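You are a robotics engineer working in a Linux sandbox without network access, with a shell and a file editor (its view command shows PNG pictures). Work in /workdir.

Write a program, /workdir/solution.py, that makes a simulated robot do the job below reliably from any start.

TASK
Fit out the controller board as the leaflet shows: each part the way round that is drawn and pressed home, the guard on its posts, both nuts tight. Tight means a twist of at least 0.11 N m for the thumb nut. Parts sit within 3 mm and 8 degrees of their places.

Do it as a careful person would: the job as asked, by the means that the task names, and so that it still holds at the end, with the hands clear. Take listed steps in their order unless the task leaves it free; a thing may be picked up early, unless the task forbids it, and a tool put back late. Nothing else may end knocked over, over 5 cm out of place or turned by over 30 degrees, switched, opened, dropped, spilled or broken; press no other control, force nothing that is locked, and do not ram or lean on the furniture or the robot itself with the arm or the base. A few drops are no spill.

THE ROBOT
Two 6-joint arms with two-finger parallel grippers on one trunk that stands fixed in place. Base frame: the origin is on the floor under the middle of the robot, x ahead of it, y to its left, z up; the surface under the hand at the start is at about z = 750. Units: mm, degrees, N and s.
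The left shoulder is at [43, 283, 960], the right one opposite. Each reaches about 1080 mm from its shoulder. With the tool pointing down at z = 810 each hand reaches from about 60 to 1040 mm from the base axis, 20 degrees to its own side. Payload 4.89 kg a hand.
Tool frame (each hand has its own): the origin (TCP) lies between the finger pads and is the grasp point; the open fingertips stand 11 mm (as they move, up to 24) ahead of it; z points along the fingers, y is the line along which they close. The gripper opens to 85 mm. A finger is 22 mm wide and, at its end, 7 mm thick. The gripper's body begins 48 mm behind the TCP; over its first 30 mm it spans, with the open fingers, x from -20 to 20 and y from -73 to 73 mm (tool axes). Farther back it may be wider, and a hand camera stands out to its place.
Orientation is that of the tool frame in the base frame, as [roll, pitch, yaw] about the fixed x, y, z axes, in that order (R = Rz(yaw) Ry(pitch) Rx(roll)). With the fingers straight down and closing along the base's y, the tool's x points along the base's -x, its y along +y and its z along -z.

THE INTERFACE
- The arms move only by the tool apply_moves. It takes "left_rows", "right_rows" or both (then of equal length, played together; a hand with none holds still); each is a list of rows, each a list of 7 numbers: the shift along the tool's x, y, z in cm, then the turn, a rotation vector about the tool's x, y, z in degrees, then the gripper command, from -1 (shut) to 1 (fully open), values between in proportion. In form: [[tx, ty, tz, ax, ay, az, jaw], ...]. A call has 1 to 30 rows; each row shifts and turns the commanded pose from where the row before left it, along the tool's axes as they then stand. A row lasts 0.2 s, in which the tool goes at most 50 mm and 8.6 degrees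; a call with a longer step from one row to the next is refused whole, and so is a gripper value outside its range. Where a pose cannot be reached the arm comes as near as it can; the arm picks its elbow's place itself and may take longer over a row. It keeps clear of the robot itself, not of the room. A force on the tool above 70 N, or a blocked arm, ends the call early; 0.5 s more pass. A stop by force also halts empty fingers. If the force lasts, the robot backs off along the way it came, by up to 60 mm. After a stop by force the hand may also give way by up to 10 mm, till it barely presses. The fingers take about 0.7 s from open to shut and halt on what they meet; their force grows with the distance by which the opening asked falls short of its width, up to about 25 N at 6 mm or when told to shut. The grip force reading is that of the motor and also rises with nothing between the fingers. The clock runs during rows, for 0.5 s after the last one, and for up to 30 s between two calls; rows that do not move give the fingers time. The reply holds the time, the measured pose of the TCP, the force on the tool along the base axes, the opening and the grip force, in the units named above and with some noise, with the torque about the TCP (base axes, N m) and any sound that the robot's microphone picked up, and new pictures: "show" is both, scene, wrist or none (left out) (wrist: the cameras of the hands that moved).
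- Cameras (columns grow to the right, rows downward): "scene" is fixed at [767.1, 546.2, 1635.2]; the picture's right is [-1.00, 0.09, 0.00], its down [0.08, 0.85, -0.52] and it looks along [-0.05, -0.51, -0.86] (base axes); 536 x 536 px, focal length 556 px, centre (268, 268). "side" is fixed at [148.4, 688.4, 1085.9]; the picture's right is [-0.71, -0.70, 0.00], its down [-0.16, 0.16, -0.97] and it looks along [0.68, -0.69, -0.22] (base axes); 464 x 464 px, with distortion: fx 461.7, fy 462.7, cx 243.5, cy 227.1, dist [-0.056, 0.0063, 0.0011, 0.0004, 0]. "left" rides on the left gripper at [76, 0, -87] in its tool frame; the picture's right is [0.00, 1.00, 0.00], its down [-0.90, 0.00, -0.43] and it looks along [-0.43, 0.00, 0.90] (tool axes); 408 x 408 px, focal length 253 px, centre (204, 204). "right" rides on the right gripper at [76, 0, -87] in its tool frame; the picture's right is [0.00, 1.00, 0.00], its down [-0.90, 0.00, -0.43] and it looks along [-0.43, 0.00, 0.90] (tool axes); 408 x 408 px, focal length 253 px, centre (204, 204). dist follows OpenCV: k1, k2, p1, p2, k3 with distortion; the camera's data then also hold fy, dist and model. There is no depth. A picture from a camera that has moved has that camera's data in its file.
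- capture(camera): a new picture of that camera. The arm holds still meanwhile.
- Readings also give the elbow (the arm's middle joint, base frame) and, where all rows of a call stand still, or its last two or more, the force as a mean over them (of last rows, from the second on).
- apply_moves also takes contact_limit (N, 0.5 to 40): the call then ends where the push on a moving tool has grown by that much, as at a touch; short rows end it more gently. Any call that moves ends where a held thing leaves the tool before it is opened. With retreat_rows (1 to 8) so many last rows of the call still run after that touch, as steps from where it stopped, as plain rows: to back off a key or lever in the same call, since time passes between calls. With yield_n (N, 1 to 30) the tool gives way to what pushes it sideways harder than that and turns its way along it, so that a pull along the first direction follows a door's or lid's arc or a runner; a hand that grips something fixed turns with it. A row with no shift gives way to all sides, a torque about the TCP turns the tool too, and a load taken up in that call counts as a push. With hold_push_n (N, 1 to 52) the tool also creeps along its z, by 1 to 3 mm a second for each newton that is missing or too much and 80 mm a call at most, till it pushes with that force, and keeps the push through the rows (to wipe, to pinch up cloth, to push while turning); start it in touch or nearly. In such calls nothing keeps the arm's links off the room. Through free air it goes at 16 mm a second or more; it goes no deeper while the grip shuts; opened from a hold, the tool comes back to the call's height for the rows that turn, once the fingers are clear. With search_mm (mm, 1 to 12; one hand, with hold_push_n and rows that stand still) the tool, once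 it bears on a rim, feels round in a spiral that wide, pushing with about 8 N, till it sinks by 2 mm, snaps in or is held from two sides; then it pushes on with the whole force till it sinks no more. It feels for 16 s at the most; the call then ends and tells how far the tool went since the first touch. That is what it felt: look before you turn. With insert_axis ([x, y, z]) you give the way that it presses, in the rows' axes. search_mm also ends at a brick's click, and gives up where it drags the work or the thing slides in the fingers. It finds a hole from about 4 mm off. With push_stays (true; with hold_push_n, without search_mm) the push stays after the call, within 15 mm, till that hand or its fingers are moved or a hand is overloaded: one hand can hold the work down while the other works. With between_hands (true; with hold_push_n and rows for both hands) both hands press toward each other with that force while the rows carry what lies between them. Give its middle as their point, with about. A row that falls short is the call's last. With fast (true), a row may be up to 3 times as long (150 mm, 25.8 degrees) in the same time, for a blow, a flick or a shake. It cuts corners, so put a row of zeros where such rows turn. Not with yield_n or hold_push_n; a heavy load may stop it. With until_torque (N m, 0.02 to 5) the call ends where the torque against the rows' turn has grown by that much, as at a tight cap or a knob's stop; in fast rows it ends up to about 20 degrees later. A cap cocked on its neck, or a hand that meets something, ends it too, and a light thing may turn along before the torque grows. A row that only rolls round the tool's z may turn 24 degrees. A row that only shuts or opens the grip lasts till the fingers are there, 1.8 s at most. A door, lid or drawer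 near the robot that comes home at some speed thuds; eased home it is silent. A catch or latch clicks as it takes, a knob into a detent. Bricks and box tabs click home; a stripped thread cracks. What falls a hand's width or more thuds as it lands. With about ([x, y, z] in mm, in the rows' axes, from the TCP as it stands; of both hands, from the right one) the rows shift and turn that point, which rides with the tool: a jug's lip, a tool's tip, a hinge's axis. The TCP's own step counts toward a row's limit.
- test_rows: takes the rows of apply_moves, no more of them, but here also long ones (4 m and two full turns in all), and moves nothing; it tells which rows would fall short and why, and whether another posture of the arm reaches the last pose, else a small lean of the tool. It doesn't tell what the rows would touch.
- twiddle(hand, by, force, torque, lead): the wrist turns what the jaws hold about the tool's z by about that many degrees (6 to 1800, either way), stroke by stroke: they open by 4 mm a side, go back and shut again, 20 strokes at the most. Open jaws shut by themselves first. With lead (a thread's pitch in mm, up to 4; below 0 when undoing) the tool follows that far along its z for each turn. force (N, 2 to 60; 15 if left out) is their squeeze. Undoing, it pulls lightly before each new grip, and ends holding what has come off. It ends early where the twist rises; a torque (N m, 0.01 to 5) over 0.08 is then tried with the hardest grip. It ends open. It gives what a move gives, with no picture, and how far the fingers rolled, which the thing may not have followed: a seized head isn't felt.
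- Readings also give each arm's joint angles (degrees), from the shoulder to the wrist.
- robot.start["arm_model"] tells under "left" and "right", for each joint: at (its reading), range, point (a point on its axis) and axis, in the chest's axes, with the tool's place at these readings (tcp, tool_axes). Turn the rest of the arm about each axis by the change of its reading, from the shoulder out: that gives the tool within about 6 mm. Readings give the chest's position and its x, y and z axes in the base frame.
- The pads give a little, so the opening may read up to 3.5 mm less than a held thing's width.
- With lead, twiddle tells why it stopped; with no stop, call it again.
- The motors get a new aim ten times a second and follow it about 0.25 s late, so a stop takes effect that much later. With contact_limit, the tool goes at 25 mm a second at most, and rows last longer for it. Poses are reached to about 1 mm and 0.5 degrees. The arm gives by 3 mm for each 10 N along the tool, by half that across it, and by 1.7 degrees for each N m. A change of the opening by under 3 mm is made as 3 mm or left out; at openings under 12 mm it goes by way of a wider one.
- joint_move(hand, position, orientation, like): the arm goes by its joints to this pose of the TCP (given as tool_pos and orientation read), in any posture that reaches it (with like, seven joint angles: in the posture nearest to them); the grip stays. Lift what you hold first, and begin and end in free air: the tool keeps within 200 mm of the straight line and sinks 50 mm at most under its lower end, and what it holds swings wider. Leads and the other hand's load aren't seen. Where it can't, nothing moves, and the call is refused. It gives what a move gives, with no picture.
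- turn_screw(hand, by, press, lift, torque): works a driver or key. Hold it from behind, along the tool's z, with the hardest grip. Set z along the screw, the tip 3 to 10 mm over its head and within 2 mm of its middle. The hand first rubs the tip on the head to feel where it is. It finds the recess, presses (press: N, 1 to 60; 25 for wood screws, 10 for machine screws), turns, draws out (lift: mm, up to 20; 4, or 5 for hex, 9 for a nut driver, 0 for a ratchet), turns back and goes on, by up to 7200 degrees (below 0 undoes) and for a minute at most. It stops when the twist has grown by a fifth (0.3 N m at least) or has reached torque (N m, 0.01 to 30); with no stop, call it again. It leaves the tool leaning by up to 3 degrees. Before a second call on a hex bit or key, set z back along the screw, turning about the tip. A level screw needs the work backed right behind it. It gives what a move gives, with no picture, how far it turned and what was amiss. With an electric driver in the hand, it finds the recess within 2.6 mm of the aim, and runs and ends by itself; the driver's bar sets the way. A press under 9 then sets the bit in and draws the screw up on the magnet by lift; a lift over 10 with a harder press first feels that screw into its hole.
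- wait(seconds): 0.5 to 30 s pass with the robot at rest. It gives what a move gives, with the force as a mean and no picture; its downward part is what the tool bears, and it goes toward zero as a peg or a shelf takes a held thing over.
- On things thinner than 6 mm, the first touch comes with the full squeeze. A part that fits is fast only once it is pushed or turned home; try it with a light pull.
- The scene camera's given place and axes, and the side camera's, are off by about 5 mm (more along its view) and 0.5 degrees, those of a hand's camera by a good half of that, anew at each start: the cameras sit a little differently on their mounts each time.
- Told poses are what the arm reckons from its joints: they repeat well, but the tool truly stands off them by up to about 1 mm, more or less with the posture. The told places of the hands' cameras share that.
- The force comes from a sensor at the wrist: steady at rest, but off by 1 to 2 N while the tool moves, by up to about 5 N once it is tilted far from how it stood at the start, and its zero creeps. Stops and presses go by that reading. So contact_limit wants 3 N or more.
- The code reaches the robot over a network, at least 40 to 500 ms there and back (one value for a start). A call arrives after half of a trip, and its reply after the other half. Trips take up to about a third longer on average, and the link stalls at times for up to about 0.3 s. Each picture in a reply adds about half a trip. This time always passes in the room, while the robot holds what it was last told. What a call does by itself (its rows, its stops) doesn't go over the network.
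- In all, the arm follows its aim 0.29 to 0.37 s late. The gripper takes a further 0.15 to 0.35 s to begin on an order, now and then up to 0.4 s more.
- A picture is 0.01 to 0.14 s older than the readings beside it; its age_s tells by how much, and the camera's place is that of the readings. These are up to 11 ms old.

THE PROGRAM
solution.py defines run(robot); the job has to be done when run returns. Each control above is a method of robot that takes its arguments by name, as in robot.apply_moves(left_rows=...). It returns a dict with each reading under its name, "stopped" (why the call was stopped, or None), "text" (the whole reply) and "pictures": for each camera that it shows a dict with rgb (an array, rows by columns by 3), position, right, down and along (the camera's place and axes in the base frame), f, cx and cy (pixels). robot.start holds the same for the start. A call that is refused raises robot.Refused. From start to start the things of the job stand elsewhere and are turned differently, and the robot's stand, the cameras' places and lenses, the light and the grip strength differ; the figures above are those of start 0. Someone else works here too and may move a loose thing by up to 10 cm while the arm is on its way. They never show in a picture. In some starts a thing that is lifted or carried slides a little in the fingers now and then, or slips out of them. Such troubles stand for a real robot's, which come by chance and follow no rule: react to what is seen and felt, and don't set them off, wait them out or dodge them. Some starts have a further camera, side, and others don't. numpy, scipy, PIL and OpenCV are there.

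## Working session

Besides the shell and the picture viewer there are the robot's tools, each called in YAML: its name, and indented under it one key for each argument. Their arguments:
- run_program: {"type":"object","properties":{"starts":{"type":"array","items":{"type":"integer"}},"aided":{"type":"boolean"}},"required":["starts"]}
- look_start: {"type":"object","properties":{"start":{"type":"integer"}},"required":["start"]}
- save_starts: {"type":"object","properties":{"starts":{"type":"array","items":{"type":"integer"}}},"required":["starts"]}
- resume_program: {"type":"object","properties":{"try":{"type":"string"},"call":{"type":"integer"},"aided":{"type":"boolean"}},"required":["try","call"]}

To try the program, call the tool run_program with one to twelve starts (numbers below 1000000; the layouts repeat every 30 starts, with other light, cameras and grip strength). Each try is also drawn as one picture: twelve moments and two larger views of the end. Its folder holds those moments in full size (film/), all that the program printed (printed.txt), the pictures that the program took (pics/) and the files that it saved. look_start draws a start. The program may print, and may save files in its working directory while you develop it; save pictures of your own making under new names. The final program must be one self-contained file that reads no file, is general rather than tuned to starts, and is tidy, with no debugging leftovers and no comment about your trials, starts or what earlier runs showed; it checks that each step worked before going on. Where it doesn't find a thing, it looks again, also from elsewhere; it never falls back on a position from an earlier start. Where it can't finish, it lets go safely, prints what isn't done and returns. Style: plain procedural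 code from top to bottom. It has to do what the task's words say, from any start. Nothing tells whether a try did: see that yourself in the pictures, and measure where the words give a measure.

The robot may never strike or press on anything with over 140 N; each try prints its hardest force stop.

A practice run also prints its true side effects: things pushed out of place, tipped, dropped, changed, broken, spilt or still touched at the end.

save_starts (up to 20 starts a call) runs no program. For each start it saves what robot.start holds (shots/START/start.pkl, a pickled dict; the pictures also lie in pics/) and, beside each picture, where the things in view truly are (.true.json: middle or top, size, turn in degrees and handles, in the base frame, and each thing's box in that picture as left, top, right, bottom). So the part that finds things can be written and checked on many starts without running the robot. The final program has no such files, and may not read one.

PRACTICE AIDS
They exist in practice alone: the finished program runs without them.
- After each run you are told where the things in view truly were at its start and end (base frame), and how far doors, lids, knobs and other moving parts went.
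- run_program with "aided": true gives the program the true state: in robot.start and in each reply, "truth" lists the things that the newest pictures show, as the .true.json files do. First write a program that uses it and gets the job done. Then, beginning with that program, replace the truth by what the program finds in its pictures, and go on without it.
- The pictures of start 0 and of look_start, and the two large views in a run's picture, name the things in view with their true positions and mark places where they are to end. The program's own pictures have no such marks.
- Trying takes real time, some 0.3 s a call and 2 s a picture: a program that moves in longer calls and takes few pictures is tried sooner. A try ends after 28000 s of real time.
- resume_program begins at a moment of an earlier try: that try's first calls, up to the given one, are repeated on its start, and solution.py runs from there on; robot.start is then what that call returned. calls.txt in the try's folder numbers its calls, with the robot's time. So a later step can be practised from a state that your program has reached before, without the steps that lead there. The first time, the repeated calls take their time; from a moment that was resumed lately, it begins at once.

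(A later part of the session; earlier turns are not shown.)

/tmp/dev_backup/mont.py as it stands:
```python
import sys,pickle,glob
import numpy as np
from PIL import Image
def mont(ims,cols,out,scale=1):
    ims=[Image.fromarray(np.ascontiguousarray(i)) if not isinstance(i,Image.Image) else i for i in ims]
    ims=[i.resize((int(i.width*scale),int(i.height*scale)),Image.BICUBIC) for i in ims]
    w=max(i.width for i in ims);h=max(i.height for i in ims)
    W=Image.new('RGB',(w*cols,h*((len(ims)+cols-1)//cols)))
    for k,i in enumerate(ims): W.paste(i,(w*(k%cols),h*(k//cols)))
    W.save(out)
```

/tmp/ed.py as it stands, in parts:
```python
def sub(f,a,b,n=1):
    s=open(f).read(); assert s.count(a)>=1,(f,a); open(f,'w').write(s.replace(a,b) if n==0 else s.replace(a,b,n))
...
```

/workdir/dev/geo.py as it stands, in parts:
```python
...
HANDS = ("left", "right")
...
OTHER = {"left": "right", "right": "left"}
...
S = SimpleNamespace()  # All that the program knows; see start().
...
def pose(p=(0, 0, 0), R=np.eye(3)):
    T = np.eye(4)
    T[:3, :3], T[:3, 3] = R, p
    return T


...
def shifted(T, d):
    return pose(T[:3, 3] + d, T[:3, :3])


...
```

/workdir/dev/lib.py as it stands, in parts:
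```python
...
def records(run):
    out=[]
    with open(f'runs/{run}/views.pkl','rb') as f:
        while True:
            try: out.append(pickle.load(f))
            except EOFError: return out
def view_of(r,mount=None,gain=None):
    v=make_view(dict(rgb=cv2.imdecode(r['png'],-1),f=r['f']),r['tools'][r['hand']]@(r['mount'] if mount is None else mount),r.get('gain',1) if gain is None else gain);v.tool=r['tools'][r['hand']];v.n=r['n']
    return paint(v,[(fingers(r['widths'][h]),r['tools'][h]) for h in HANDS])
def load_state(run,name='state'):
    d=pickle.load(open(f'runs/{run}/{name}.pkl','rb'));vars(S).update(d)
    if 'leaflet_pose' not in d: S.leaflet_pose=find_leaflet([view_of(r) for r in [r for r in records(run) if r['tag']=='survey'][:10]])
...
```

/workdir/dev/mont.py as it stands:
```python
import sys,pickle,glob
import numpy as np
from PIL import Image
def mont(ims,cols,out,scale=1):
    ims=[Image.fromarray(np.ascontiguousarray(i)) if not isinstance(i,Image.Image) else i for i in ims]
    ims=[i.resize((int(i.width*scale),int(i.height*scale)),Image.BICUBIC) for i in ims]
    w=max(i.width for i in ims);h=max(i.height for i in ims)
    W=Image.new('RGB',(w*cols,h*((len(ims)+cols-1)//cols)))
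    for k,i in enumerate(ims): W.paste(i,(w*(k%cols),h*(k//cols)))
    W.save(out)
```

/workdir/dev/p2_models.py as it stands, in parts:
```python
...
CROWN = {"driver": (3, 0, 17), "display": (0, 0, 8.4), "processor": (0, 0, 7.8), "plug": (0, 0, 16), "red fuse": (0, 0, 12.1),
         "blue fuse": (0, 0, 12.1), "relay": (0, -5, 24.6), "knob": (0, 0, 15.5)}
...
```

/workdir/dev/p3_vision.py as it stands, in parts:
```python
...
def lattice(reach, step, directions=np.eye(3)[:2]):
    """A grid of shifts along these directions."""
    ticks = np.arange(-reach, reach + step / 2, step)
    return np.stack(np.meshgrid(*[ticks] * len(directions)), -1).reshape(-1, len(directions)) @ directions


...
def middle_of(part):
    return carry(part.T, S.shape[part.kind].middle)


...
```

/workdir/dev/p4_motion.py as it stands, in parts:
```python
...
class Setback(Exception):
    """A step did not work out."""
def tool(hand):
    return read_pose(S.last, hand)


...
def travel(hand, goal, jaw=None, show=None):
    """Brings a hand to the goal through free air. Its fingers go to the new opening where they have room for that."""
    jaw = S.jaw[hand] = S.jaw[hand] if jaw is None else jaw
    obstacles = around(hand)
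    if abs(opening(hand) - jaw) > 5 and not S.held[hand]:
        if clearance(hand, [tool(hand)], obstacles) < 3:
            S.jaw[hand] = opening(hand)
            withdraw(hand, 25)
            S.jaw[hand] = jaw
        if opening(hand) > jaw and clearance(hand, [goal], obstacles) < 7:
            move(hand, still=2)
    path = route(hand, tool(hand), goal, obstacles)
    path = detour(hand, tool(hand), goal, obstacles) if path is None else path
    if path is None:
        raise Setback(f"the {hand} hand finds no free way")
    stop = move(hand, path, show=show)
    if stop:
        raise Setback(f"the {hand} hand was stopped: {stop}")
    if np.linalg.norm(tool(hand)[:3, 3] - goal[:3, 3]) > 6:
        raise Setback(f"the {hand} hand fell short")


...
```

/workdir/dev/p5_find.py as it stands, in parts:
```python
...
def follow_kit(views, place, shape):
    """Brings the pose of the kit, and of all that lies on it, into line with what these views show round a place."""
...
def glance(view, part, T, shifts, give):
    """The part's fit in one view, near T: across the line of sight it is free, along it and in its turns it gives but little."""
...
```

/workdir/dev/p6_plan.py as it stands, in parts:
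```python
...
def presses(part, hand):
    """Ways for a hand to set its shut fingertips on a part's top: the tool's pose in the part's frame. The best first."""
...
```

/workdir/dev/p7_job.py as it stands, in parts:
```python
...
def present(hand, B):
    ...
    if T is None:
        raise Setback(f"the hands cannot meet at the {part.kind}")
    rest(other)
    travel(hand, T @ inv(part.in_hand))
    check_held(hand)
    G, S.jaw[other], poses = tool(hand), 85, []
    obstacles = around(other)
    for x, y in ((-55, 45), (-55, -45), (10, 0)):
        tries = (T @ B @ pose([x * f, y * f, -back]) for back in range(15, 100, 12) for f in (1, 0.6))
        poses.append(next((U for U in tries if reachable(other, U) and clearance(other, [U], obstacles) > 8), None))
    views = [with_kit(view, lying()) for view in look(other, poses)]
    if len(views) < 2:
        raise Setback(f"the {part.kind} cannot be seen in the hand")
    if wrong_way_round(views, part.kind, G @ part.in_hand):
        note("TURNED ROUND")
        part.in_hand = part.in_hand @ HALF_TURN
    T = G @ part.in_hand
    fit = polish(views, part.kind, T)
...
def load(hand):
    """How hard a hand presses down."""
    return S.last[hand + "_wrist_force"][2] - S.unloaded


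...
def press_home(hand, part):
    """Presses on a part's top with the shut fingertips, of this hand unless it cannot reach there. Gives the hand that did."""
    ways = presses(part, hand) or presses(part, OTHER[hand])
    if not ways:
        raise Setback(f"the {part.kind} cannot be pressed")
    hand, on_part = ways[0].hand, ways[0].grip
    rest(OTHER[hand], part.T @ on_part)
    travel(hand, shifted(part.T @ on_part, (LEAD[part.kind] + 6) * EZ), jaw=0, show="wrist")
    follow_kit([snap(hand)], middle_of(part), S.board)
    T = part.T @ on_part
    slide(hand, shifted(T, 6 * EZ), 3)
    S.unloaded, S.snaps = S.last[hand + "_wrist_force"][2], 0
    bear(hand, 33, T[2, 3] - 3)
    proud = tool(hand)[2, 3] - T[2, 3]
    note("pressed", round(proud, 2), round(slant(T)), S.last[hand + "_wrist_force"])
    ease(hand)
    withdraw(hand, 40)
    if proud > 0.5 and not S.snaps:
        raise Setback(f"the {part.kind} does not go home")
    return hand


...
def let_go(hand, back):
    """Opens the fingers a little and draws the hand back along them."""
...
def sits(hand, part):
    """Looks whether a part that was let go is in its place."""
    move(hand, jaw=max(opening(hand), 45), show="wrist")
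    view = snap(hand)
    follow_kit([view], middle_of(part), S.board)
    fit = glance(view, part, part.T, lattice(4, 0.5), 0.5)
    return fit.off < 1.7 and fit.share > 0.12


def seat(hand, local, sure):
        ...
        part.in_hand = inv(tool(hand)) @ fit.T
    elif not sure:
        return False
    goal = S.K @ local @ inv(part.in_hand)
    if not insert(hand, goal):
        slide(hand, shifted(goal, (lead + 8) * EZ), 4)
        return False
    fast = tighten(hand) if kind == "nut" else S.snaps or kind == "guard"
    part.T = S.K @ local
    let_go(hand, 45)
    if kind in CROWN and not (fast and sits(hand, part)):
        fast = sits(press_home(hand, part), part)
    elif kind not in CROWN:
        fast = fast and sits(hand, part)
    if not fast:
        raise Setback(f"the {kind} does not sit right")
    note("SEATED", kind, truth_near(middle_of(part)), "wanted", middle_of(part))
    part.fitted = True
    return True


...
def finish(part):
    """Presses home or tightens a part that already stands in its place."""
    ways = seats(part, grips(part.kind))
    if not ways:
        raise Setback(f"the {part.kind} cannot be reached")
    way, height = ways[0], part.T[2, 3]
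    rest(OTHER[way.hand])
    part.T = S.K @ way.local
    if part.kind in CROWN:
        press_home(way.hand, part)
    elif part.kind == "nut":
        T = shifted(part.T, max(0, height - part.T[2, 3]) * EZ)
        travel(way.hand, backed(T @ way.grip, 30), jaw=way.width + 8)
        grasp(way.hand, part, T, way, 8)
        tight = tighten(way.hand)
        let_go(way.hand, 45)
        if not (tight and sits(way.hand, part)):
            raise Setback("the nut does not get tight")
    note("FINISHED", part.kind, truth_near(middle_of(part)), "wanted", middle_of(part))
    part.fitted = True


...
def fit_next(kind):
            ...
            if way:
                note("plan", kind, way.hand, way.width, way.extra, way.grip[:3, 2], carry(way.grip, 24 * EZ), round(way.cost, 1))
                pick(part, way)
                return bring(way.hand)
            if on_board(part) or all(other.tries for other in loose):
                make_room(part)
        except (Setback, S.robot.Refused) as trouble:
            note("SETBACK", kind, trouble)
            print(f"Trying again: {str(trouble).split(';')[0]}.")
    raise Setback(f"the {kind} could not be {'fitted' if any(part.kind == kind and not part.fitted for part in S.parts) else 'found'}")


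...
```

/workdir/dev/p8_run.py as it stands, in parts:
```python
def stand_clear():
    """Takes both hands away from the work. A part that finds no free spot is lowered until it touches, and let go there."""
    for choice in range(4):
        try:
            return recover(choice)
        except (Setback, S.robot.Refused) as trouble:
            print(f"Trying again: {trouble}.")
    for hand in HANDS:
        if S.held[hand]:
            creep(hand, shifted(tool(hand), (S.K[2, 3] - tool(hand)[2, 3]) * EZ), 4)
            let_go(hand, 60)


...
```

View /tmp/a.png

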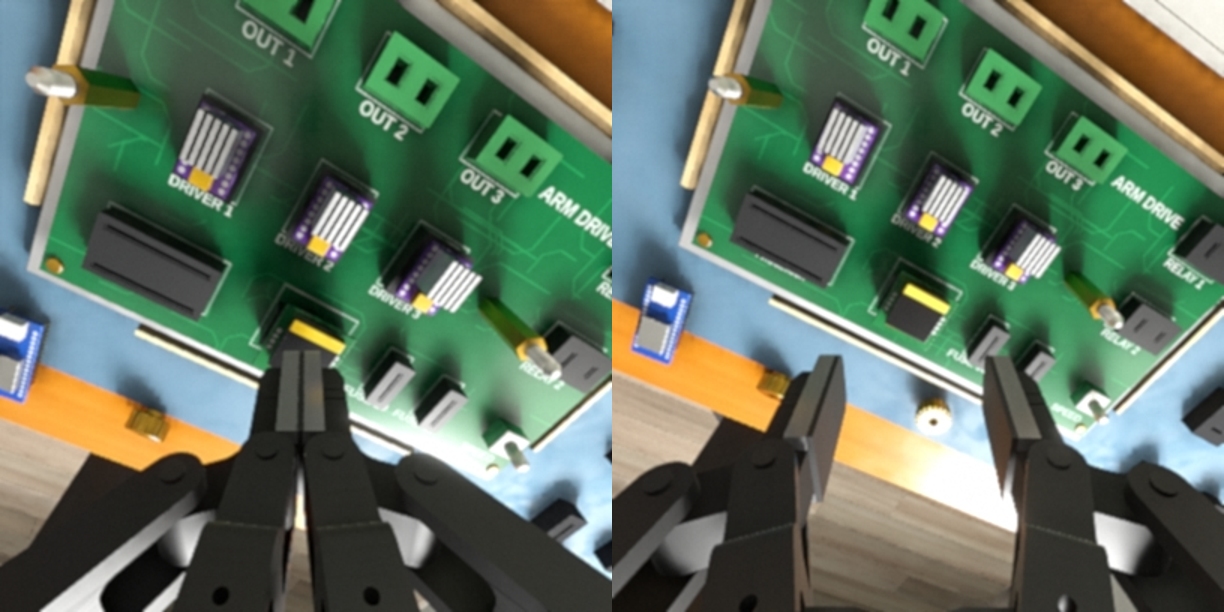

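```bash
cd /workdir/dev; export OMP_NUM_THREADS=1; cat /tmp/ed.py; cat > /tmp/e1.py <<'EOF'
exec(open('/tmp/ed.py').read())
sub('p7_job.py','''        tries = (T @ B @ pose([x * f, y * f, -back]) for back in range(15, 100, 12) for f in (1, 0.6))
''','''        scales = [(f, f, back) for back in range(15, 100, 12) for f in (1, 0.6)] + [(0, f, back) for f in (1, 0.6) for back in range(15, 100, 12)]
        tries = (T @ B @ pose([x * f, y * g, -back]) for f, g, back in scales)
''')
EOF
python /tmp/e1.py; cd ..; V=1 KINDS="blue fuse" python dev/sim.py 018_start86:at370; cat dev/p3_vision.py | sed -n 1,330p
```

```text
def sub(f,a,b,n=1):
    s=open(f).read(); assert s.count(a)>=1,(f,a); open(f,'w').write(s.replace(a,b) if n==0 else s.replace(a,b,n))
def between(f,a,b,new):
    s=open(f).read();i=s.index(a);j=s.index(b,i+1) if b else len(s);open(f,'w').write(s[:i]+new+s[j:])
     0 ===== blue fuse
     7 plan blue fuse right 19.0 10 [ 0. -1.  0.] [ 0.   -1.24 -5.95] 13.4
    34 take 5.5 [ 0.  0. -1.] [-0.    0.    6.98] 6.5
018_start86 [871.  50.] parts 16 t 70 cpu 7 ok  
# ---------- Fitting models to pictures

MATERIALS = list(SWATCHES)
M = {name: i for i, name in enumerate(MATERIALS)}
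CELLS, CELL_LOW, CELL_STEP = (72, 72, 20), np.array([-2.6, -2.6, 2.63]), np.array([0.0722, 0.0722, 0.15])


def hues(rgb):
    """Colours as two log ratios (red over green, yellow over blue) and log brightness."""
    return np.log(np.asarray(rgb, np.float32) + 14) @ np.float32([[1, 0.577, 1 / 3], [-1, 0.577, 1 / 3], [0, -1.155, 1 / 3]])


def colour_cells(rgb):
    """For each pixel, its cell in the colour table."""
    h = hues(rgb)
    h[..., :2] = np.arcsinh(h[..., :2] / 0.35)
    return np.ravel_multi_index(((h - CELL_LOW) / CELL_STEP).astype(int).reshape(-1, 3).T, CELLS, mode="clip").astype(np.int32)


def colour_table():
    """For each colour cell and material: how likely that material looks like this. Light changes saturation more than hue."""
    cells = ((np.indices(CELLS).reshape(3, -1).T + 0.5) * CELL_STEP + CELL_LOW).astype(np.float32)
    cells[:, :2] = 0.35 * np.sinh(cells[:, :2])
    table = np.zeros((len(cells), len(MATERIALS)), np.float32)
    for m, name in enumerate(MATERIALS):
        swatches = hues([list(bytes.fromhex(s)) for s in SWATCHES[name].split()])
        for s in swatches:
            strength = np.hypot(s[0], s[1])
            spread = np.array([0.026 + 0.13 * strength, 0.026 + 0.016 * strength, 0.2]) * (3, 4, 1.5) ** np.full(3, name == "other")
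            off = (cells - s) @ (spin(EZ * np.arctan2(s[1], s[0])) / spread).astype(np.float32)
            table[:, m] += (1 + np.einsum("ij,ij->i", off, off) / 4) ** -3.5 / spread.prod() / len(swatches)
    return table + 0.004 * table.mean(1, keepdims=True) + 1e-3


def solid(items, spacing=1.5):
    """A model made of boxes (x0, x1, y0, y1, z0, z1, material) and upright cylinders (the same, then "round")."""
    spans = np.array([item[:6] for item in items], float).reshape(-1, 3, 2)
    shape = SimpleNamespace(lo=spans.min(2), hi=spans.max(2), material=np.array([M[item[6]] for item in items]),
                            round=np.array([len(item) > 7 for item in items]), spans=spans.reshape(-1, 6))
    shape.middle = (shape.lo.min(0) + shape.hi.max(0)) / 2
    shape.corners = np.stack([np.where(c, shape.hi, shape.lo) for c in np.ndindex(2, 2, 2)], 1)
    points, tangents, owners = [], [], []
    for k, (lo, hi) in enumerate(zip(shape.lo, shape.hi)):
        if shape.round[k]:
            r = (hi[0] - lo[0]) / 2
            a = np.linspace(0, 2 * np.pi, max(8, int(2 * np.pi * r / spacing)), endpoint=False)
            ring = np.column_stack([np.cos(a), np.sin(a), 0 * a])
            for z in (lo[2], hi[2]):
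                points.append(ring * r + [*(lo[:2] + hi[:2]) / 2, z])
                tangents.append(np.cross(EZ, ring))
        else:
            for a in range(3):
                count = min(int((hi[a] - lo[a]) / spacing), 40)
                for u in (lo, hi):
                    for v in (lo, hi):
                        p = np.empty((count, 3))
                        p[:, a] = lo[a] + (np.arange(count) + 1) / (count + 1) * (hi[a] - lo[a])
                        p[:, a - 1], p[:, a - 2] = u[a - 1], v[a - 2]
                        points.append(p)
                        tangents.append(np.tile(np.eye(3)[a], (count, 1)))
        owners += [k] * (sum(map(len, points)) - len(owners))
    points, tangents, owners = np.vstack(points), np.vstack(tangents), np.array(owners)
    shape.hull = np.vstack([points[shape.round[owners]], *shape.corners[~shape.round]])
    shape.radius = np.linalg.norm(shape.hull - shape.middle, axis=1).max()
    crisp = ~np.isin(shape.material[owners], [M["pins"], M["table"], M["pad"]])
    shape.points, shape.tangents, shape.owners = points[crisp], tangents[crisp], owners[crisp]
    return shape


def pierce(shape, which, o, d):
    """Depth, box and face of the first hit on the chosen boxes, for rays from o along d in the model's frame."""
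    step = (1 / np.where(np.abs(d) < 1e-9, 1e-9, d)).T.astype(np.float32)[:, None, :]
    a = (shape.lo[which] - o).T.astype(np.float32)[:, :, None] * step
    b = (shape.hi[which] - o).T.astype(np.float32)[:, :, None] * step
    enter, leave = np.minimum(a, b), np.maximum(a, b)
    for i in np.nonzero(shape.round[which])[0]:
        lo, hi = shape.lo[which[i]], shape.hi[which[i]]
        c, r = ((lo + hi) / 2 - o)[:2], (hi[0] - lo[0]) / 2
        flat = (d[:, :2] ** 2).sum(1) + 1e-12
        mid = d[:, :2] @ c / flat
        half = mid**2 - (c @ c - r * r) / flat
        half = np.where(half > 0, np.sqrt(np.abs(half)), -1)
        enter[:2, i], leave[:2, i] = mid - half, mid + half
    t = enter.max(0)
    t[(t > leave.min(0)) | (t < 0)] = np.inf
    first, each = t.argmin(0), np.arange(len(d))
    return t[first, each], which[first], enter[:, first, each].argmax(0)


def cast(shape, T, origin, rays):
    """Depth, material and face of the first hit of each ray on a model that stands at T (inf, -1, -1: none)."""
    depth, which, face = pierce(shape, np.arange(len(shape.lo)), (origin - T[:3, 3]) @ T[:3, :3], rays @ T[:3, :3])
    hit = np.isfinite(depth)
    return depth, np.where(hit, shape.material[which], -1), np.where(hit, face, -1)


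def fingers(width):
    """A model of the gripper at this opening, to mask it in pictures."""
    t, w = tip(width), width / 2
    items = []
    for s in (1, -1):
        items += [(-11.7, 11.7, s * (w - 0.6), s * (w + 7.5), t - 38, t + 0.6, "pad"), (-9, 9, s * (w + 6), s * (w + 14), t - 42, t - 5, "pad"),
                  (-20, 20, s * (w - 2), s * (w + 33), t - 75, t - 37, "pad")]
    return solid(items + [(-20, 20, -76, 76, -100, -48, "pad")], 50)


def make_view(picture, camera, gain=1):
    """A picture with its camera's pose, its gradients and its colour cells. Nothing is expected in it yet."""
    rgb = np.asarray(picture["rgb"])
    view = SimpleNamespace(rgb=rgb, f=picture["f"], size=rgb.shape[0], camera=camera)
    image = cv2.GaussianBlur(rgb.astype(np.float32), (0, 0), 0.6)
    level = cv2.GaussianBlur(image.max(2), (0, 0), 3)[:, :, None] + 25
    view.gx, view.gy = cv2.Scharr(image, -1, 1, 0) / 32 / level, cv2.Scharr(image, -1, 0, 1) / 32 / level
    view.colour = colour_cells((image + 14) * gain - 14)
    rough = cv2.GaussianBlur(np.sqrt((view.gx**2 + view.gy**2).sum(2)), (0, 0), 1.2)
    view.rough = np.clip((rough - 2 * np.median(rough) - 0.012) / 0.03, 0, 1).ravel()
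    view.depth, view.material = np.full(view.size**2, 1e4, np.float32), np.full(view.size**2, M["other"], np.int8)
    return view


def project(view, points):
    p = (points - view.camera[:3, 3]) @ view.camera[:3, :3]
    return p[..., :2] / np.maximum(p[..., 2:], 1) * view.f + (view.size - 1) / 2


def depth_of(view, points):
    return (points - view.camera[:3, 3]) @ view.camera[:3, 2]


def rays_of(view, pixels):
    flat = (pixels - (view.size - 1) / 2) / view.f
    return np.column_stack([flat, np.ones(len(flat))]) @ view.camera[:3, :3].T


def cell_of(view, pixels):
    """Indices into a flattened picture; what lies outside falls on its border."""
    p = np.clip(np.rint(pixels), 0, view.size - 1).astype(np.int32)
    return p[..., 1] * view.size + p[..., 0]


def paint(view, scene):
    """A copy of the view that also expects these things (model and pose) in its picture."""
    view = changed(view)
    depth, material = view.depth.reshape(view.size, -1).copy(), view.material.reshape(view.size, -1).copy()
    for shape, T in scene:
        corners, o = carry(T, shape.corners), carry(inv(T), view.camera[:3, 3])
        uv, ahead = project(view, corners), depth_of(view, corners)
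        for k in np.nonzero(ahead.max(1) > 1)[0]:
            (u0, v0), (u1, v1) = np.clip([uv[k].min(0), uv[k].max(0) + 2], 0, view.size).astype(int)
            if u0 < u1 and v0 < v1:
                grid = np.mgrid[v0:v1, u0:u1].reshape(2, -1)[::-1].T
                t = pierce(shape, np.array([k]), o, rays_of(view, grid) @ T[:3, :3])[0].reshape(v1 - v0, u1 - u0)
                material[v0:v1, u0:u1][t < depth[v0:v1, u0:u1]] = shape.material[k]
                np.minimum(t, depth[v0:v1, u0:u1], out=depth[v0:v1, u0:u1])
    depth[[0, -1]] = depth[:, [0, -1]] = 0
    view.depth, view.material = depth.ravel(), material.ravel()
    row, likely = view.colour * len(MATERIALS), S.likely.ravel()
    usual = np.max([likely[row + np.roll(view.material, d)] for d in (0, 2, -2, 2 * view.size, -2 * view.size)], 0)
    smooth = sum(cv2.erode((material == M[name]).astype(np.uint8), np.ones((9, 9))) for name in ("mat", "table")).ravel()
    view.usual = np.log(usual * (1 - 0.85 * smooth * view.rough) + 0.07 * S.likeliest[view.colour])
    return view


def evidence(view, cells, material, depth):
    """How much better these pixels fit the given materials than what was expected there (0 where that would be hidden)."""
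    gain = S.log_likely[view.colour[cells], material] - view.usual[cells]
    return gain * (view.depth[cells] > depth - 1.5)


def surface(view, shape, T, pitch):
    """Points of the model that the camera sees, one for each pitch x pitch mm, with their materials."""
    eye, middle = view.camera[:3, 3], carry(T, shape.middle)
    frame = axes(middle - eye, view.camera[:3, 0] + 0.4 * view.camera[:3, 1])
    flat = (carry(T, shape.hull) - eye) @ frame
    flat = flat[:, :2] / np.maximum(flat[:, 2:], 5) * np.linalg.norm(middle - eye) / pitch
    lo, hi = np.floor(flat.min(0)), np.ceil(flat.max(0))
    grid = np.mgrid[lo[0]:hi[0] + 1, lo[1]:hi[1] + 1].reshape(2, -1).T * pitch
    rays = middle - eye + grid @ frame[:, :2].T
    depth, material, _ = cast(shape, T, eye, rays)
    hit = material >= 0
    return eye + rays[hit] * depth[hit, None], material[hit]


def match(views, shape, T, shifts=np.zeros((1, 3)), pitch=1.0):
    """The colour evidence (mm2, mean over the views) for the model at T, for each of the shifts."""
    total, middle = np.zeros(len(shifts)), carry(T, shape.middle)
    for view in views:
        points, material = surface(view, shape, T, pitch)
        moved = project(view, middle + shifts) - project(view, middle)
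        depth = depth_of(view, points) + (shifts @ view.camera[:3, 2])[:, None]
        total += evidence(view, cell_of(view, project(view, points) + moved[:, None]), material, depth).sum(1)
    return total * pitch**2 / len(views)


def outline(view, shape, T):
    """The model's edges that show in a picture: points and tangents in its frame, and the materials on their two sides."""
    eye = view.camera[:3, 3]
    o = carry(inv(T), eye)
    points, tangents, owners = [shape.points], [shape.tangents], [shape.owners]
    for k in np.nonzero(shape.round)[0]:
        lo, hi = shape.lo[k], shape.hi[k]
        c, r = (lo + hi) / 2 * (1, 1, 0), (hi[0] - lo[0]) / 2
        away = o * (1, 1, 0) - c
        if np.linalg.norm(away) > 1.2 * r:
            z = np.arange(lo[2] + 1, hi[2] - 0.5, 1.5)[:, None] * EZ
            for s in (1, -1):
                points.append(c + r * spin(EZ * s * np.arccos(r / np.linalg.norm(away))) @ unit(away) + z)
                tangents.append(np.tile(EZ, (len(z), 1)))
                owners.append(np.full(len(z), k))
    points, tangents, owners = np.vstack(points), np.vstack(tangents), np.concatenate(owners)
    world = carry(T, points)
    uv, depth = project(view, world), depth_of(view, world)
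    along = project(view, carry(T, points + tangents)) - uv
    length = np.linalg.norm(along, axis=1)
    keep = np.nonzero((depth > 25) & (uv.min(1) > 3) & (uv.max(1) < view.size - 4) & (length * depth > 0.3 * view.f)
                      & (view.depth[cell_of(view, uv)] > depth - 1.5))[0]
    normal = along[keep] @ [[0, 1], [-1, 0]] / length[keep, None]
    three = np.vstack([uv[keep] - normal, uv[keep] + normal, uv[keep]])
    hit, material, face = (a.reshape(3, -1).T for a in cast(shape, T, eye, rays_of(view, three)))
    sides = np.where(material < 0, view.material[cell_of(view, three)].reshape(3, -1).T, material)[:, :2]
    good = (hit[:, 2] > depth[keep] - 0.3) & ((material[:, 0] != material[:, 1]) | (face[:, 0] != face[:, 1])) & (sides != M["pad"]).all(1)
    keep = keep[good]
    return SimpleNamespace(points=points[keep], tangents=tangents[keep], owners=owners[keep], sides=sides[good], own=material[good, :2] >= 0)


def profiles(view, shape, T, reach):
    """For each edge point that shows: how its offset (px) changes as the model shifts and turns, the picture's contrast
    along a line across the edge, and how well each spot on that line would do as this edge."""
    C, edges = view.camera, outline(view, shape, T)
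    world = carry(T, edges.points)
    if not len(world):
        return world, world, np.zeros((0, 2 * reach + 5)), np.zeros((0, 2 * reach + 1))
    uv = project(view, world)
    along = project(view, carry(T, edges.points + edges.tangents)) - uv
    normal = along @ [[0, 1], [-1, 0]] / np.linalg.norm(along, axis=1, keepdims=True)
    grid = (uv[:, None] + np.arange(-reach - 2, reach + 3)[None, :, None] * normal[:, None]).astype(np.float32)
    gx, gy = cv2.remap(view.gx, grid, None, cv2.INTER_LINEAR), cv2.remap(view.gy, grid, None, cv2.INTER_LINEAR)
    nx, ny = normal.T.astype(np.float32)[:, :, None, None]
    across = np.sqrt(((gx * nx + gy * ny) ** 2).sum(2))
    sharp = np.maximum(across - 0.7 * np.sqrt(((gy * nx - gx * ny) ** 2).sum(2)) - 0.008, 0)[:, 2:-2]
    peak = (across[:, 2:-2] >= across[:, 1:-3]) & (across[:, 2:-2] > across[:, 3:-1])
    colour = view.colour[cell_of(view, grid)]
    fits = [np.maximum(S.plausible[c, edges.sides[:, i, None]], 0.5 * ~edges.own[:, i, None]) for i, c in enumerate((colour[:, :-4], colour[:, 4:]))]
    local = carry(inv(C), world)
    slope = np.column_stack([normal, -(normal * local[:, :2]).sum(1) / local[:, 2]]) * view.f / local[:, 2:]
    return world, slope @ C[:3, :3].T, across, peak * sharp / (sharp + 0.04) * fits[0] * fits[1]


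def seek(view, shape, T, reach):
    """For each edge point: its place, how its offset changes with the place, the offset to the picture's edge, a weight."""
    whole = int(np.ceil(reach))
    points, slope, across, worth = profiles(view, shape, T, whole)
    best = (worth * np.exp(-0.5 * (np.arange(-whole, whole + 1) / reach * 1.5) ** 2)).argmax(1)
    each = np.arange(len(points))
    a, b, c = (across[each, best + k] for k in (1, 2, 3))
    offset = best - whole + np.clip(0.5 * (a - c) / np.minimum(a - 2 * b + c, -1e-6), -0.5, 0.5)
    return points, slope, offset, worth[each, best] / (1 + (offset / reach * 2.5) ** 2) ** 2


def vote(views, shape, T, shifts, reach=14):
    """T moved by that one of the shifts which lays the most of the model's edges on edges in the pictures."""
    total = -0.01 * np.linalg.norm(shifts, axis=1)
    for view in views:
        points, slope, _, worth = profiles(view, shape, T, reach)
        worth = np.pad(worth, ((0, 0), (2, 2)))
        worth = np.maximum(worth, 0.55 * (np.roll(worth, 1, 1) + np.roll(worth, -1, 1)))
        total += np.take_along_axis(worth, np.clip(np.rint(slope @ shifts.T).astype(int) + reach + 2, 0, 2 * reach + 4), 1).sum(0)
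    return shifted(T, shifts[total.argmax()])


def nudged(T, centre, step):
    """T moved by step[:3] and turned about centre by step[3:] (base axes)."""
    R = spin(step[3:])
    return pose(centre + step[:3] - R @ centre, R) @ T


def stiffness(R, shifts, turns):
    """What holds a fit to its start, from how far (mm, degrees) it may stray along and about these axes."""
    both = np.kron(np.eye(2), R)
    return both @ np.diag(np.r_[shifts, np.radians(turns)] ** -2.0) @ both.T


def refine(views, shape, T, reaches=(6, 5, 4, 3, 2.5, 2, 1.5), stiff=np.diag([0.02] * 3 + [3.0] * 3)):
    """Fits the model's edges to the pictures; stiff holds it to where it began. Gives the pose and the share of edges met."""
    start, share = T, 0.0
    for reach in reaches:
        centre = carry(T, shape.middle)
        away = np.r_[centre - carry(start, shape.middle), rotvec(T[:3, :3] @ start[:3, :3].T)]
        A, b, weights = stiff.copy(), -stiff @ away, []
        for view in views:
            points, slope, offset, weight = seek(view, shape, T, reach)
            J = np.hstack([slope, np.cross(points - centre, slope)])
            A, b = A + J.T @ (J * weight[:, None]), b + J.T @ (weight * offset)
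            weights.append(weight)
        T = nudged(T, centre, np.linalg.solve(A + np.diag([0.3] * 3 + [40] * 3), b))
        share = np.concatenate(weights).sum() / (sum(map(len, weights)) + 10)
    return T, share


def lattice(reach, step, directions=np.eye(3)[:2]):
    """A grid of shifts along these directions."""
    ticks = np.arange(-reach, reach + step / 2, step)
    return np.stack(np.meshgrid(*[ticks] * len(directions)), -1).reshape(-1, len(directions)) @ directions


def calibrate(hand, views, K):
    """Fits the seat of a hand's camera and the kit's place together, from several pictures of the board."""
    A, b = np.diag([0.002, 0.002, 0.05, 0.03, 0.03, 0.03]), np.zeros(6)
    for view in views:
        C = view.camera[:3, :3]
        across = axes(K[:3, 3] - view.camera[:3, 3], C[:, 0])[:, :2].T
        shifts = lattice(36, 3, across)
        J = np.hstack([across, -across @ C])
        A, b = A + J.T @ J, b + J.T @ across @ shifts[match([view], S.board, K, shifts, 3.5).argmax()]
    step = np.linalg.solve(A, b)
    K, S.mount[hand] = shifted(K, step[:3]), S.mount[hand] @ pose(step[3:])
    stiff = np.diag([0.001, 0.001, 0.001, 3e7, 3e7, 10, 0.1, 0.1, 0.1, 3e4, 3e4, 3e4])
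    for reach in (10, 9, 8, 7, 6, 5, 4, 4, 3, 3, 2, 2, 1.5):
        off = inv(S.told_mount) @ S.mount[hand]
        A, b = stiff.copy(), -stiff @ np.r_[0, 0, 0, rotvec(K[:3, :3])[:2], 0, off[:3, 3], rotvec(off[:3, :3])]
        shares = []
        for view in views:
            C = view.camera = view.tool @ S.mount[hand]
            points, slope, offset, weight = seek(view, S.kit, K, reach)
            J = np.hstack([slope, np.cross(points - K[:3, 3], slope), -slope @ C[:3, :3], -np.cross(points - C[:3, 3], slope) @ C[:3, :3]])
            A, b = A + J.T @ (J * weight[:, None]), b + J.T @ (weight * offset)
            shares.append(weight.sum() / (len(weight) + 10))
        step = np.linalg.solve(A, b) * (1.5 if reach > 2 else 1)
        K, S.mount[hand] = nudged(K, K[:3, 3], step[:6]), S.mount[hand] @ pose(step[6:9], spin(step[9:]))
    return K, np.array(shares)
```

```bash
cd /workdir; export OMP_NUM_THREADS=1; sed -n 330,420p dev/p3_vision.py; cat > /tmp/t2.py <<'EOF'
exec(open('dev/lib.py').read())
def remember(*a): pass
def fits(run):
    out=[]
    with open(f'runs/{run}/fits.pkl','rb') as f:
        while True:
            try: out.append(pickle.load(f))
            except EOFError: return out
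import re
rows=[]
for run in sorted(glob.glob('runs/01[789]_*')):
    run=run[5:]
    load_state(run if not run.startswith('019') else '018_start75')
    R={r['n']:r for r in records(run)}
    for f in fits(run):
        if len(f['ns'])==1 and (f['tag'].startswith('seat') or run.startswith('019')):
            r=R[f['ns'][0]]
            if r['widths'][r['hand']]<43: continue
            parts=[SimpleNamespace(kind=k,T=T) for k,T in f['parts']]
            S.parts=parts;S.held=dict.fromkeys(HANDS)
            part=min([p for p in parts if p.kind==f['kind']],key=lambda p:np.linalg.norm(p.T[:3,3]-f['T'][:3,3]))
            v=view_of(r);S.K=r['K']
            # kit as followed
            keep=[p.T.copy() for p in parts]; follow_kit([v],middle_of(part),S.board)
            for p,T in zip(parts,keep): p.T=T
            a=glance(v,part,part.T,lattice(4,.5),.5);b=glance(v,part,part.T,lattice(1,.5),.5)
            # absent part: the same check at a wrong height / offset
            c=glance(v,part,shifted(part.T,3*v.tool[:3,1]),lattice(1,.5),.5); c2=glance(v,part,shifted(part.T,3*v.tool[:3,1]),lattice(4,.5),.5)
            rows.append((run,f['kind'],a.off,a.share,a.score,b.off,b.share,b.score,c.off,c.share,c.score,c2.off,c2.share,c2.score))
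pickle.dump(rows,open('/tmp/sits.pkl','wb'))
print(len(rows))
for r in rows:
    if not(r[2]<1.7 and r[3]>.12): print(r[0],r[1],np.round(r[2:8],2))
for k in set(r[1] for r in rows):
    A=np.array([r[2:] for r in rows if r[1]==k]); print(k,len(A),'score min/med',A[:,2].min().round(2),np.median(A[:,2]).round(2),'share min',A[:,1].min().round(2),'off max',A[:,0].max().round(2),'wrong accepted old',((A[:,9]<1.7)&(A[:,10]>.12)).sum(),'new',(np.where(A[:,8]>A[:,11],(A[:,6]<1.7)&(A[:,7]>.12),(A[:,9]<1.7)&(A[:,10]>.12))).sum())
EOF
python /tmp/t2.py
```

```text
    return K, np.array(shares)


def white_balance(views):
    """A camera's colour gains: the sockets and holders are a neutral grey."""
    grey = np.vstack([view.rgb[cv2.erode((view.material.reshape(view.size, -1) == M["black"]).astype(np.uint8), np.ones((5, 5))) > 0] for view in views])
    levels = np.log(grey + 14.0)
    return np.exp(np.clip(np.median(levels.mean(1, keepdims=True) - levels, 0), -0.15, 0.15)).astype(np.float32)


def find_kit(view):
    """The kit's rough pose from an overview: where the green board lies on its mat, under any colour cast. None if it does not show."""
    x, y = np.mgrid[300:1200:4, -600:700:4]
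    cells = cell_of(view, project(view, np.stack([x, y, 0 * x + MAT_HEIGHT + 6], -1)))
    best = (150, None)
    for tint in np.arange(-0.15, 0.16, 0.075):
        tinted = paint(changed(view, colour=colour_cells((view.rgb + 14.0) * np.exp([tint, 0, -tint]) - 14)), [])
        signs = [np.maximum(evidence(tinted, cells, M[name], 2), -0.5).astype(np.float32) for name in ("pcb", "mat")]
        for yaw in range(-30, 31, 3):
            local = np.moveaxis(np.mgrid[-360:361:4, -360:361:4], 0, -1) @ turn(EZ, yaw)[:2, :2]
            board = (np.abs(local) < (65, 110)).all(2)
            mat = (np.abs(local + (20, 0)) < (100, 323)).all(2) & ~board
            score = sum(cv2.filter2D(sign, -1, mask.astype(np.float32), borderType=cv2.BORDER_CONSTANT)
                        for sign, mask in zip(signs, (0.1 * board, 0.04 * mat)))
            i = score.argmax()
            if score.flat[i] > best[0]:
                best = (score.flat[i], pose([x.flat[i], y.flat[i], MAT_HEIGHT], turn(EZ, yaw)))
    return best[1]


def find_leaflet(views):
    """The leaflet's pose on the kit, from where its pale foot meets the table. None if that does not show."""
    x, y = np.mgrid[70:170:1.5, -340:270:1.5]
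    plane = carry(S.K, np.stack([x, y, 0 * x - 4], -1))
    seen = np.array([shows(view, plane) for view in views])
    tints = np.array([hues(view.rgb.reshape(-1, 3)[cell_of(view, project(view, plane))])[..., 1] for view in views])
    pale = ((seen * np.clip(1 - np.abs(tints) / 0.35, -1, 1)).sum(0) / (seen.sum(0) + 0.1)).astype(np.float32)
    best = (0.5, None)
    for yaw in np.arange(-10, 10.1, 0.5):
        u, v = np.tensordot(turn(EZ, -yaw)[:2, :2], np.mgrid[-54:55:1.5, -240:241:1.5], 1)
        band = (np.abs(u) < 8) * np.where((u > 0) & (np.abs(v) < 210), 1, -1)
        score = cv2.filter2D(pale, -1, np.float32(band / np.abs(band).sum()), borderType=cv2.BORDER_CONSTANT)
        i = score.argmax()
        if score.flat[i] > best[0]:
            best = (score.flat[i], pose([x.flat[i] - 5.5, y.flat[i], 0], turn(EZ, yaw) @ turn(EY, 21)))
    return best[1]


def shows(view, points):
    """Whether these places are in the picture and clear of the fingers."""
    cells = cell_of(view, project(view, points))
    return (view.depth[cells] > 0) & (view.material[cells] != M["pad"])


def resting_turns(kind):
    """The ways that a part can lie on a flat surface."""
    if kind in ROUND:
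        return [axes(EZ, EX), axes(-EZ, EX)] + [turn(EZ, yaw) @ turn(EY, tilt) for tilt in (30, 90) for yaw in range(0, 360, 30)]
    if kind == "guard":
        return [turn(EZ, yaw) for yaw in range(0, 180, 6)]
    ups = [up for up in UPS[kind] if kind not in SYMMETRIC or up[0] + up[1] >= 0]
    return [turn(EZ, yaw) @ axes(up, (0.6, 0.7, 0.5)).T for up in ups for yaw in range(0, 360, 20)]


def levelled(kind, T):
    """The pose turned about the part's middle so that it rests on its nearest face."""
    up = min((T[:3, :3] @ unit(up) for up in UPS[kind]), key=lambda up: angle(up, EZ))
    return nudged(T, carry(T, S.shape[kind].middle), np.r_[0, 0, 0, unit(np.cross(up, EZ) + 1e-12) * np.radians(angle(up, EZ))])


def ground(places):
    """The height of the kit under these places."""
    top = np.mean(places, 0) + 5000 * EZ
    rays = places - top
    return top[2] + np.minimum(cast(S.kit, S.K, top, rays)[0], 1.01) * rays[:, 2]


def climb(views, shape, T):
    """Turns and shifts the model by ever smaller steps for as long as its colours fit better."""
    best = -np.inf
    for swing, step in ((14, 2.0), (7, 1.0)):
        shifts = lattice(step, step, np.eye(3))
        for _ in range(4):
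            tries = [nudged(T, carry(T, shape.middle), np.r_[0, 0, 0, axis * np.radians(swing)]) for axis in (0 * EX, EX, -EX, EY, -EY, EZ, -EZ)]
            scores = np.array([match(views, shape, U, shifts, shape.radius / 10) for U in tries])
            i, j = np.unravel_index(scores.argmax(), scores.shape)
            if scores[i, j] <= best:
                break
            best, T = scores[i, j], shifted(tries[i], shifts[j])
        best = -np.inf
    return TTraceback (most recent call last):
  File "/tmp/t2.py", line 21, in <module>
    part=min([p for p in parts if p.kind==f['kind']],key=lambda p:np.linalg.norm(p.T[:3,3]-f['T'][:3,3]))
ValueError: min() iterable argument is empty
```

```bash
cd /workdir; export OMP_NUM_THREADS=1; sed -i "s/            part=min(\[p for p in parts/            if not any(p.kind==f['kind'] for p in parts): continue\n            part=min([p for p in parts/" /tmp/t2.py; time python /tmp/t2.py
```

```text
381
019_start75 display [3.72 0.13 0.07 0.78 0.15 0.36]
red fuse 23 score min/med 0.43 0.64 share min 0.18 off max 1.34 wrong accepted old 0 new 0
nut 46 score min/med 0.81 0.99 share min 0.25 off max 0.64 wrong accepted old 0 new 0
knob 24 score min/med 0.5 0.9 share min 0.22 off max 0.6 wrong accepted old 0 new 0
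blue fuse 24 score min/med 0.5 0.72 share min 0.18 off max 0.42 wrong accepted old 0 new 0
display 25 score min/med 0.07 0.47 share min 0.13 off max 3.72 wrong accepted old 0 new 0
plug 71 score min/med 0.35 0.51 share min 0.2 off max 0.65 wrong accepted old 0 new 0
relay 48 score min/med 0.03 0.3 share min 0.17 off max 1.62 wrong accepted old 1 new 3
guard 24 score min/med 0.76 0.9 share min 0.22 off max 0.99 wrong accepted old 0 new 0
driver 72 score min/med 0.54 0.76 share min 0.18 off max 1.44 wrong accepted old 0 new 0
processor 24 score min/med 0.93 1.19 share min 0.19 off max 0.97 wrong accepted old 0 new 0
real	5m46.028s
user	5m44.042s
sys	0m1.600s
```

```bash
cd /workdir/dev; export OMP_NUM_THREADS=1; cat > /tmp/e2.py <<'EOF'
exec(open('/tmp/ed.py').read())
f='p7_job.py'
sub(f,'''of this hand unless it cannot reach there. Gives the hand that did."""
    ways = presses(part, hand) or presses(part, OTHER[hand])
    if not ways:
        raise Setback(f"the {part.kind} cannot be pressed")
''','''of this hand unless it cannot reach there.
    Gives the hand that did, or None if the part was neither heard nor felt to be home."""
    ways = presses(part, hand) or presses(part, OTHER[hand])
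    if not ways:
        return None
''')
sub(f,'''    if proud > 0.5 and not S.snaps:
        raise Setback(f"the {part.kind} does not go home")
    return hand
''','''    return hand if S.snaps or proud < min(0.5 * part.tries, 1.5) else None
''')
sub(f,'''    fit = glance(view, part, part.T, lattice(4, 0.5), 0.5)
''','''    fit = max((glance(view, part, part.T, lattice(reach, 0.5), 0.5) for reach in (1, 4)), key=lambda fit: fit.score)
''')
sub(f,'''    part.T = S.K @ local
    let_go(hand, 45)
    if kind in CROWN and not (fast and sits(hand, part)):
        fast = sits(press_home(hand, part), part)
    elif kind not in CROWN:
        fast = fast and sits(hand, part)
''','''    part.T, proud = S.K @ local, tool(hand)[2, 3] - goal[2, 3]
    let_go(hand, 45)
    fast = fast and sits(hand, part)
    if kind in CROWN and (proud > 0.5 or not fast):
        presser = press_home(hand, part)
        fast = fast or presser and sits(presser, part)
''')
sub(f,'''    if part.kind in CROWN:
        press_home(way.hand, part)
    elif part.kind == "nut":
''','''    if part.kind in CROWN and not press_home(way.hand, part):
        raise Setback(f"the {part.kind} does not go home")
    if part.kind == "nut":
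''')
sub('p4_motion.py','''        raise Setback(f"the {hand} hand was stopped: {stop}")
''','''        raise Setback(f"the {hand} hand was stopped ({stop.split(': ')[-1].split(';')[0]})")
''')
sub(f,'''print(f"Trying again: {str(trouble).split(';')[0]}.")''','''print(f"Trying again: {trouble}.")''')
EOF
python /tmp/e2.py; grep -h "SETBACK.*stopped" ../runs/*/log.txt | sed 's/.*was stopped: //; s/[0-9]\+/N/g' | sort | uniq -c; sed -n 20,66p ../runs/018_start93/log.txt | cut -c1-250; sed -n 100,112p ../runs/018_start93/log.txt | cut -c1-250
```

```text
      5 stopped in row N (left hand): the held thing left the tool; the commanded pose is now the measured one
     13 stopped in row N (right hand): the held thing left the tool; the commanded pose is now the measured one
  223.2    bear -0.4:10*
  224.6    bear -0.5:11*
  225.9    bear -0.9:13*
  227.3    bear -2.4:24*
  230.0 IN driver [ 0.87 -0.02 -2.42]
  235.8 glance driver [-0.17  0.29 -0.08] 0.0 score 0.77 0.26
  235.8 SEATED driver ('driver module', [676.0, 18.0, 782.0], -90.0, 0) wanted [676.2   17.74 781.85]
  235.8 ===== driver call 66
  249.4 inspect driver left [588.46  99.05 760.95] moved [ 0.29 -0.06  0.67] 1.6 tilt 103.0 score 0.91 0.3 ('driver module', [588.0, 99.0, 761.0], 122.0, 103)
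  249.4 plan driver left 20.8 10 [0.   0.97 0.26] [ 0.    4.91 -0.83] 6.4
  265.7 glance driver [0.45 0.96 0.22] 0.0 score 0.0 0.0
  265.7 SETBACK driver the driver is not where it was
  276.1 inspect driver left [604.69 177.68 761.09] moved [0.37 0.11 0.9 ] 0.3 tilt 103.0 score 1.07 0.33 ('driver module', [605.0, 178.0, 761.0], 157.0, 103)
  276.1 plan driver left 20.8 10 [ 0.  1. -0.] [ 0.   -1.74 -4.  ] 10.6
  291.1 glance driver [ 0.09 -0.    0.04] 0.0 score 1.09 0.36
  302.5 shut 20.8 20.8 38.5 [1.0, 0.3, 0.5]
  304.9       >> apply_moves stopped in row 7 (left hand): the held thing left the tool; the commanded pose is now the measured one
  309.0 SETBACK driver the left hand was stopped: stopped in row 7 (left hand): the held thing left the tool; the commanded pose is now the measured one
  320.3 put down [ 569.95 -170.01  761.05] [-0.25 -0.07 -3.38]
  338.0 inspect driver left [618.39 103.32 760.49] moved [29.84  4.24 -0.04] 0.0 tilt 103.0 score 1.02 0.33 ('driver module', [618.0, 103.0, 761.0], 122.0, 103)
  338.0 plan driver left 20.8 10 [0.   0.97 0.26] [ 0.    2.98 -1.34] 8.1
  357.4 glance driver [-0.05 -0.04 -0.02] 0.0 score 0.85 0.25
  367.8 shut 20.8 20.8 39.6 [-0.4, 0.8, 1.1]
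  385.0 other hand sees [ 1.57 -0.23 -0.85] [-1.26  0.51 -0.38] score 0.55 0.22
  385.0 take 10.2 [ 0.  0. -1.] [ 1.    0.   10.15] 6.1
  399.1 shut 10.0 10.2 37.8 [3.0, -1.6, -1.2]
  411.8 glance driver [ 0.82 -0.07  0.51] 0.1 score 0.48 0.18
  416.2 homed (0, 0) [0.04 0.14 7.93] [-0.2  -0.32  0.26] 20.0
  417.6    bear 6.8:3
  419.0    bear 6.3:10
  420.3    bear 4.9:12
  420.3       >> apply_moves heard: snap
  421.7    bear 1.5:11*
  423.1    bear 1.5:17*
  424.7    bear 1.2:19*
  426.1 IN driver [0.14 0.24 1.23]
  432.4 glance driver [-0.42  0.18 -0.19] 0.0 score 0.75 0.24
  432.4 SEATED driver ('driver module', [677.0, -22.0, 782.0], -90.0, 1) wanted [676.16 -21.98 781.47]
  432.4 ===== driver call 123
  441.9 inspect driver right [ 554.08 -184.89  772.02] moved [-16.17 -14.9   10.23] 160.9 tilt 74.6 score 0.01 0.01 ('relay', [563.0, -125.0, 762.0], 111.0, 90)
  441.9 SETBACK driver the driver is not where it was
  479.1 leaflet [ 96. -16.   0.]
  479.1 surveyed missing 0 [('guard', [665.0, -325.0, 769.0], 0.99), ('blue fuse', [671.0, -284.0, 757.0], 1.16), ('processor', [682.0, 307.0, 755.0], 1.14), ('red fuse', [561.0, -357.0, 757.0], 1.12), ('knob', [679.0, 119.0, 761.0], 1.07), ('relay',
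  520.5 inspect driver left [604.5  170.68 763.65] moved [0.58 0.01 0.56] 3.3 tilt 93.6 score 0.77 0.27 ('driver module', [605.0, 171.0, 764.0], 145.0, 94)
  520.5 plan driver right 15.6 10 [1. 0. 0.] [ 4.5  0.  -4. ] 6.6
  538.9 glance driver [0.03 0.06 0.01] 0.0 score 0.73 0.25
  548.3 shut 15.9 15.6 43.0 [0.9, -0.3, -0.7]
  678.4 SEATED display ('display module', [631.0, -38.0, 778.0], -90.0, 1) wanted [630.64 -38.12 777.3 ]
  678.4 ===== processor call 201
  689.9 inspect processor left [681.5  307.65 756.86] moved [-0.06 -0.05  2.62] 0.1 tilt 180.0 score 1.04 0.25 ('processor module', [682.0, 307.0, 757.0], 5.0, 180)
  689.9 plan processor left 44.8 10 [0.71 0.   0.71] [15.54  0.    1.57] 18.9
  703.6 glance processor [-0.27  0.03 -0.18] 0.0 score 0.99 0.21
  713.8 shut 44.8 44.8 39.4 [-0.6, 1.3, -0.3]
  731.1 other hand sees [ 0.18 -0.28 -0.42] [ 0.44  2.   -0.15] score 0.97 0.23
  731.1 take 44.8 [ 0.26  0.   -0.97] [-10.82   0.    -2.99] 24.4
  746.1 SETBACK processor the fingers did not get hold of the processor
  761.5 put down [570.77  69.43 760.38] [-0.21 -0.15  0.91]
  776.6 inspect processor left [570.3   69.82 760.12] moved [ 0.02 -0.39 -0.25] 0.0 tilt 180.0 score 1.07 0.24 ('processor module', [570.0, 70.0, 761.0], 30.0, 180)
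  776.6 plan processor right 19.0 10 [0. 0. 1.] [ 0.   -2.    6.19] 7.5
  799.0 glance processor [-0.17 -0.37 -0.09] 0.0 score 0.85 0.16
```

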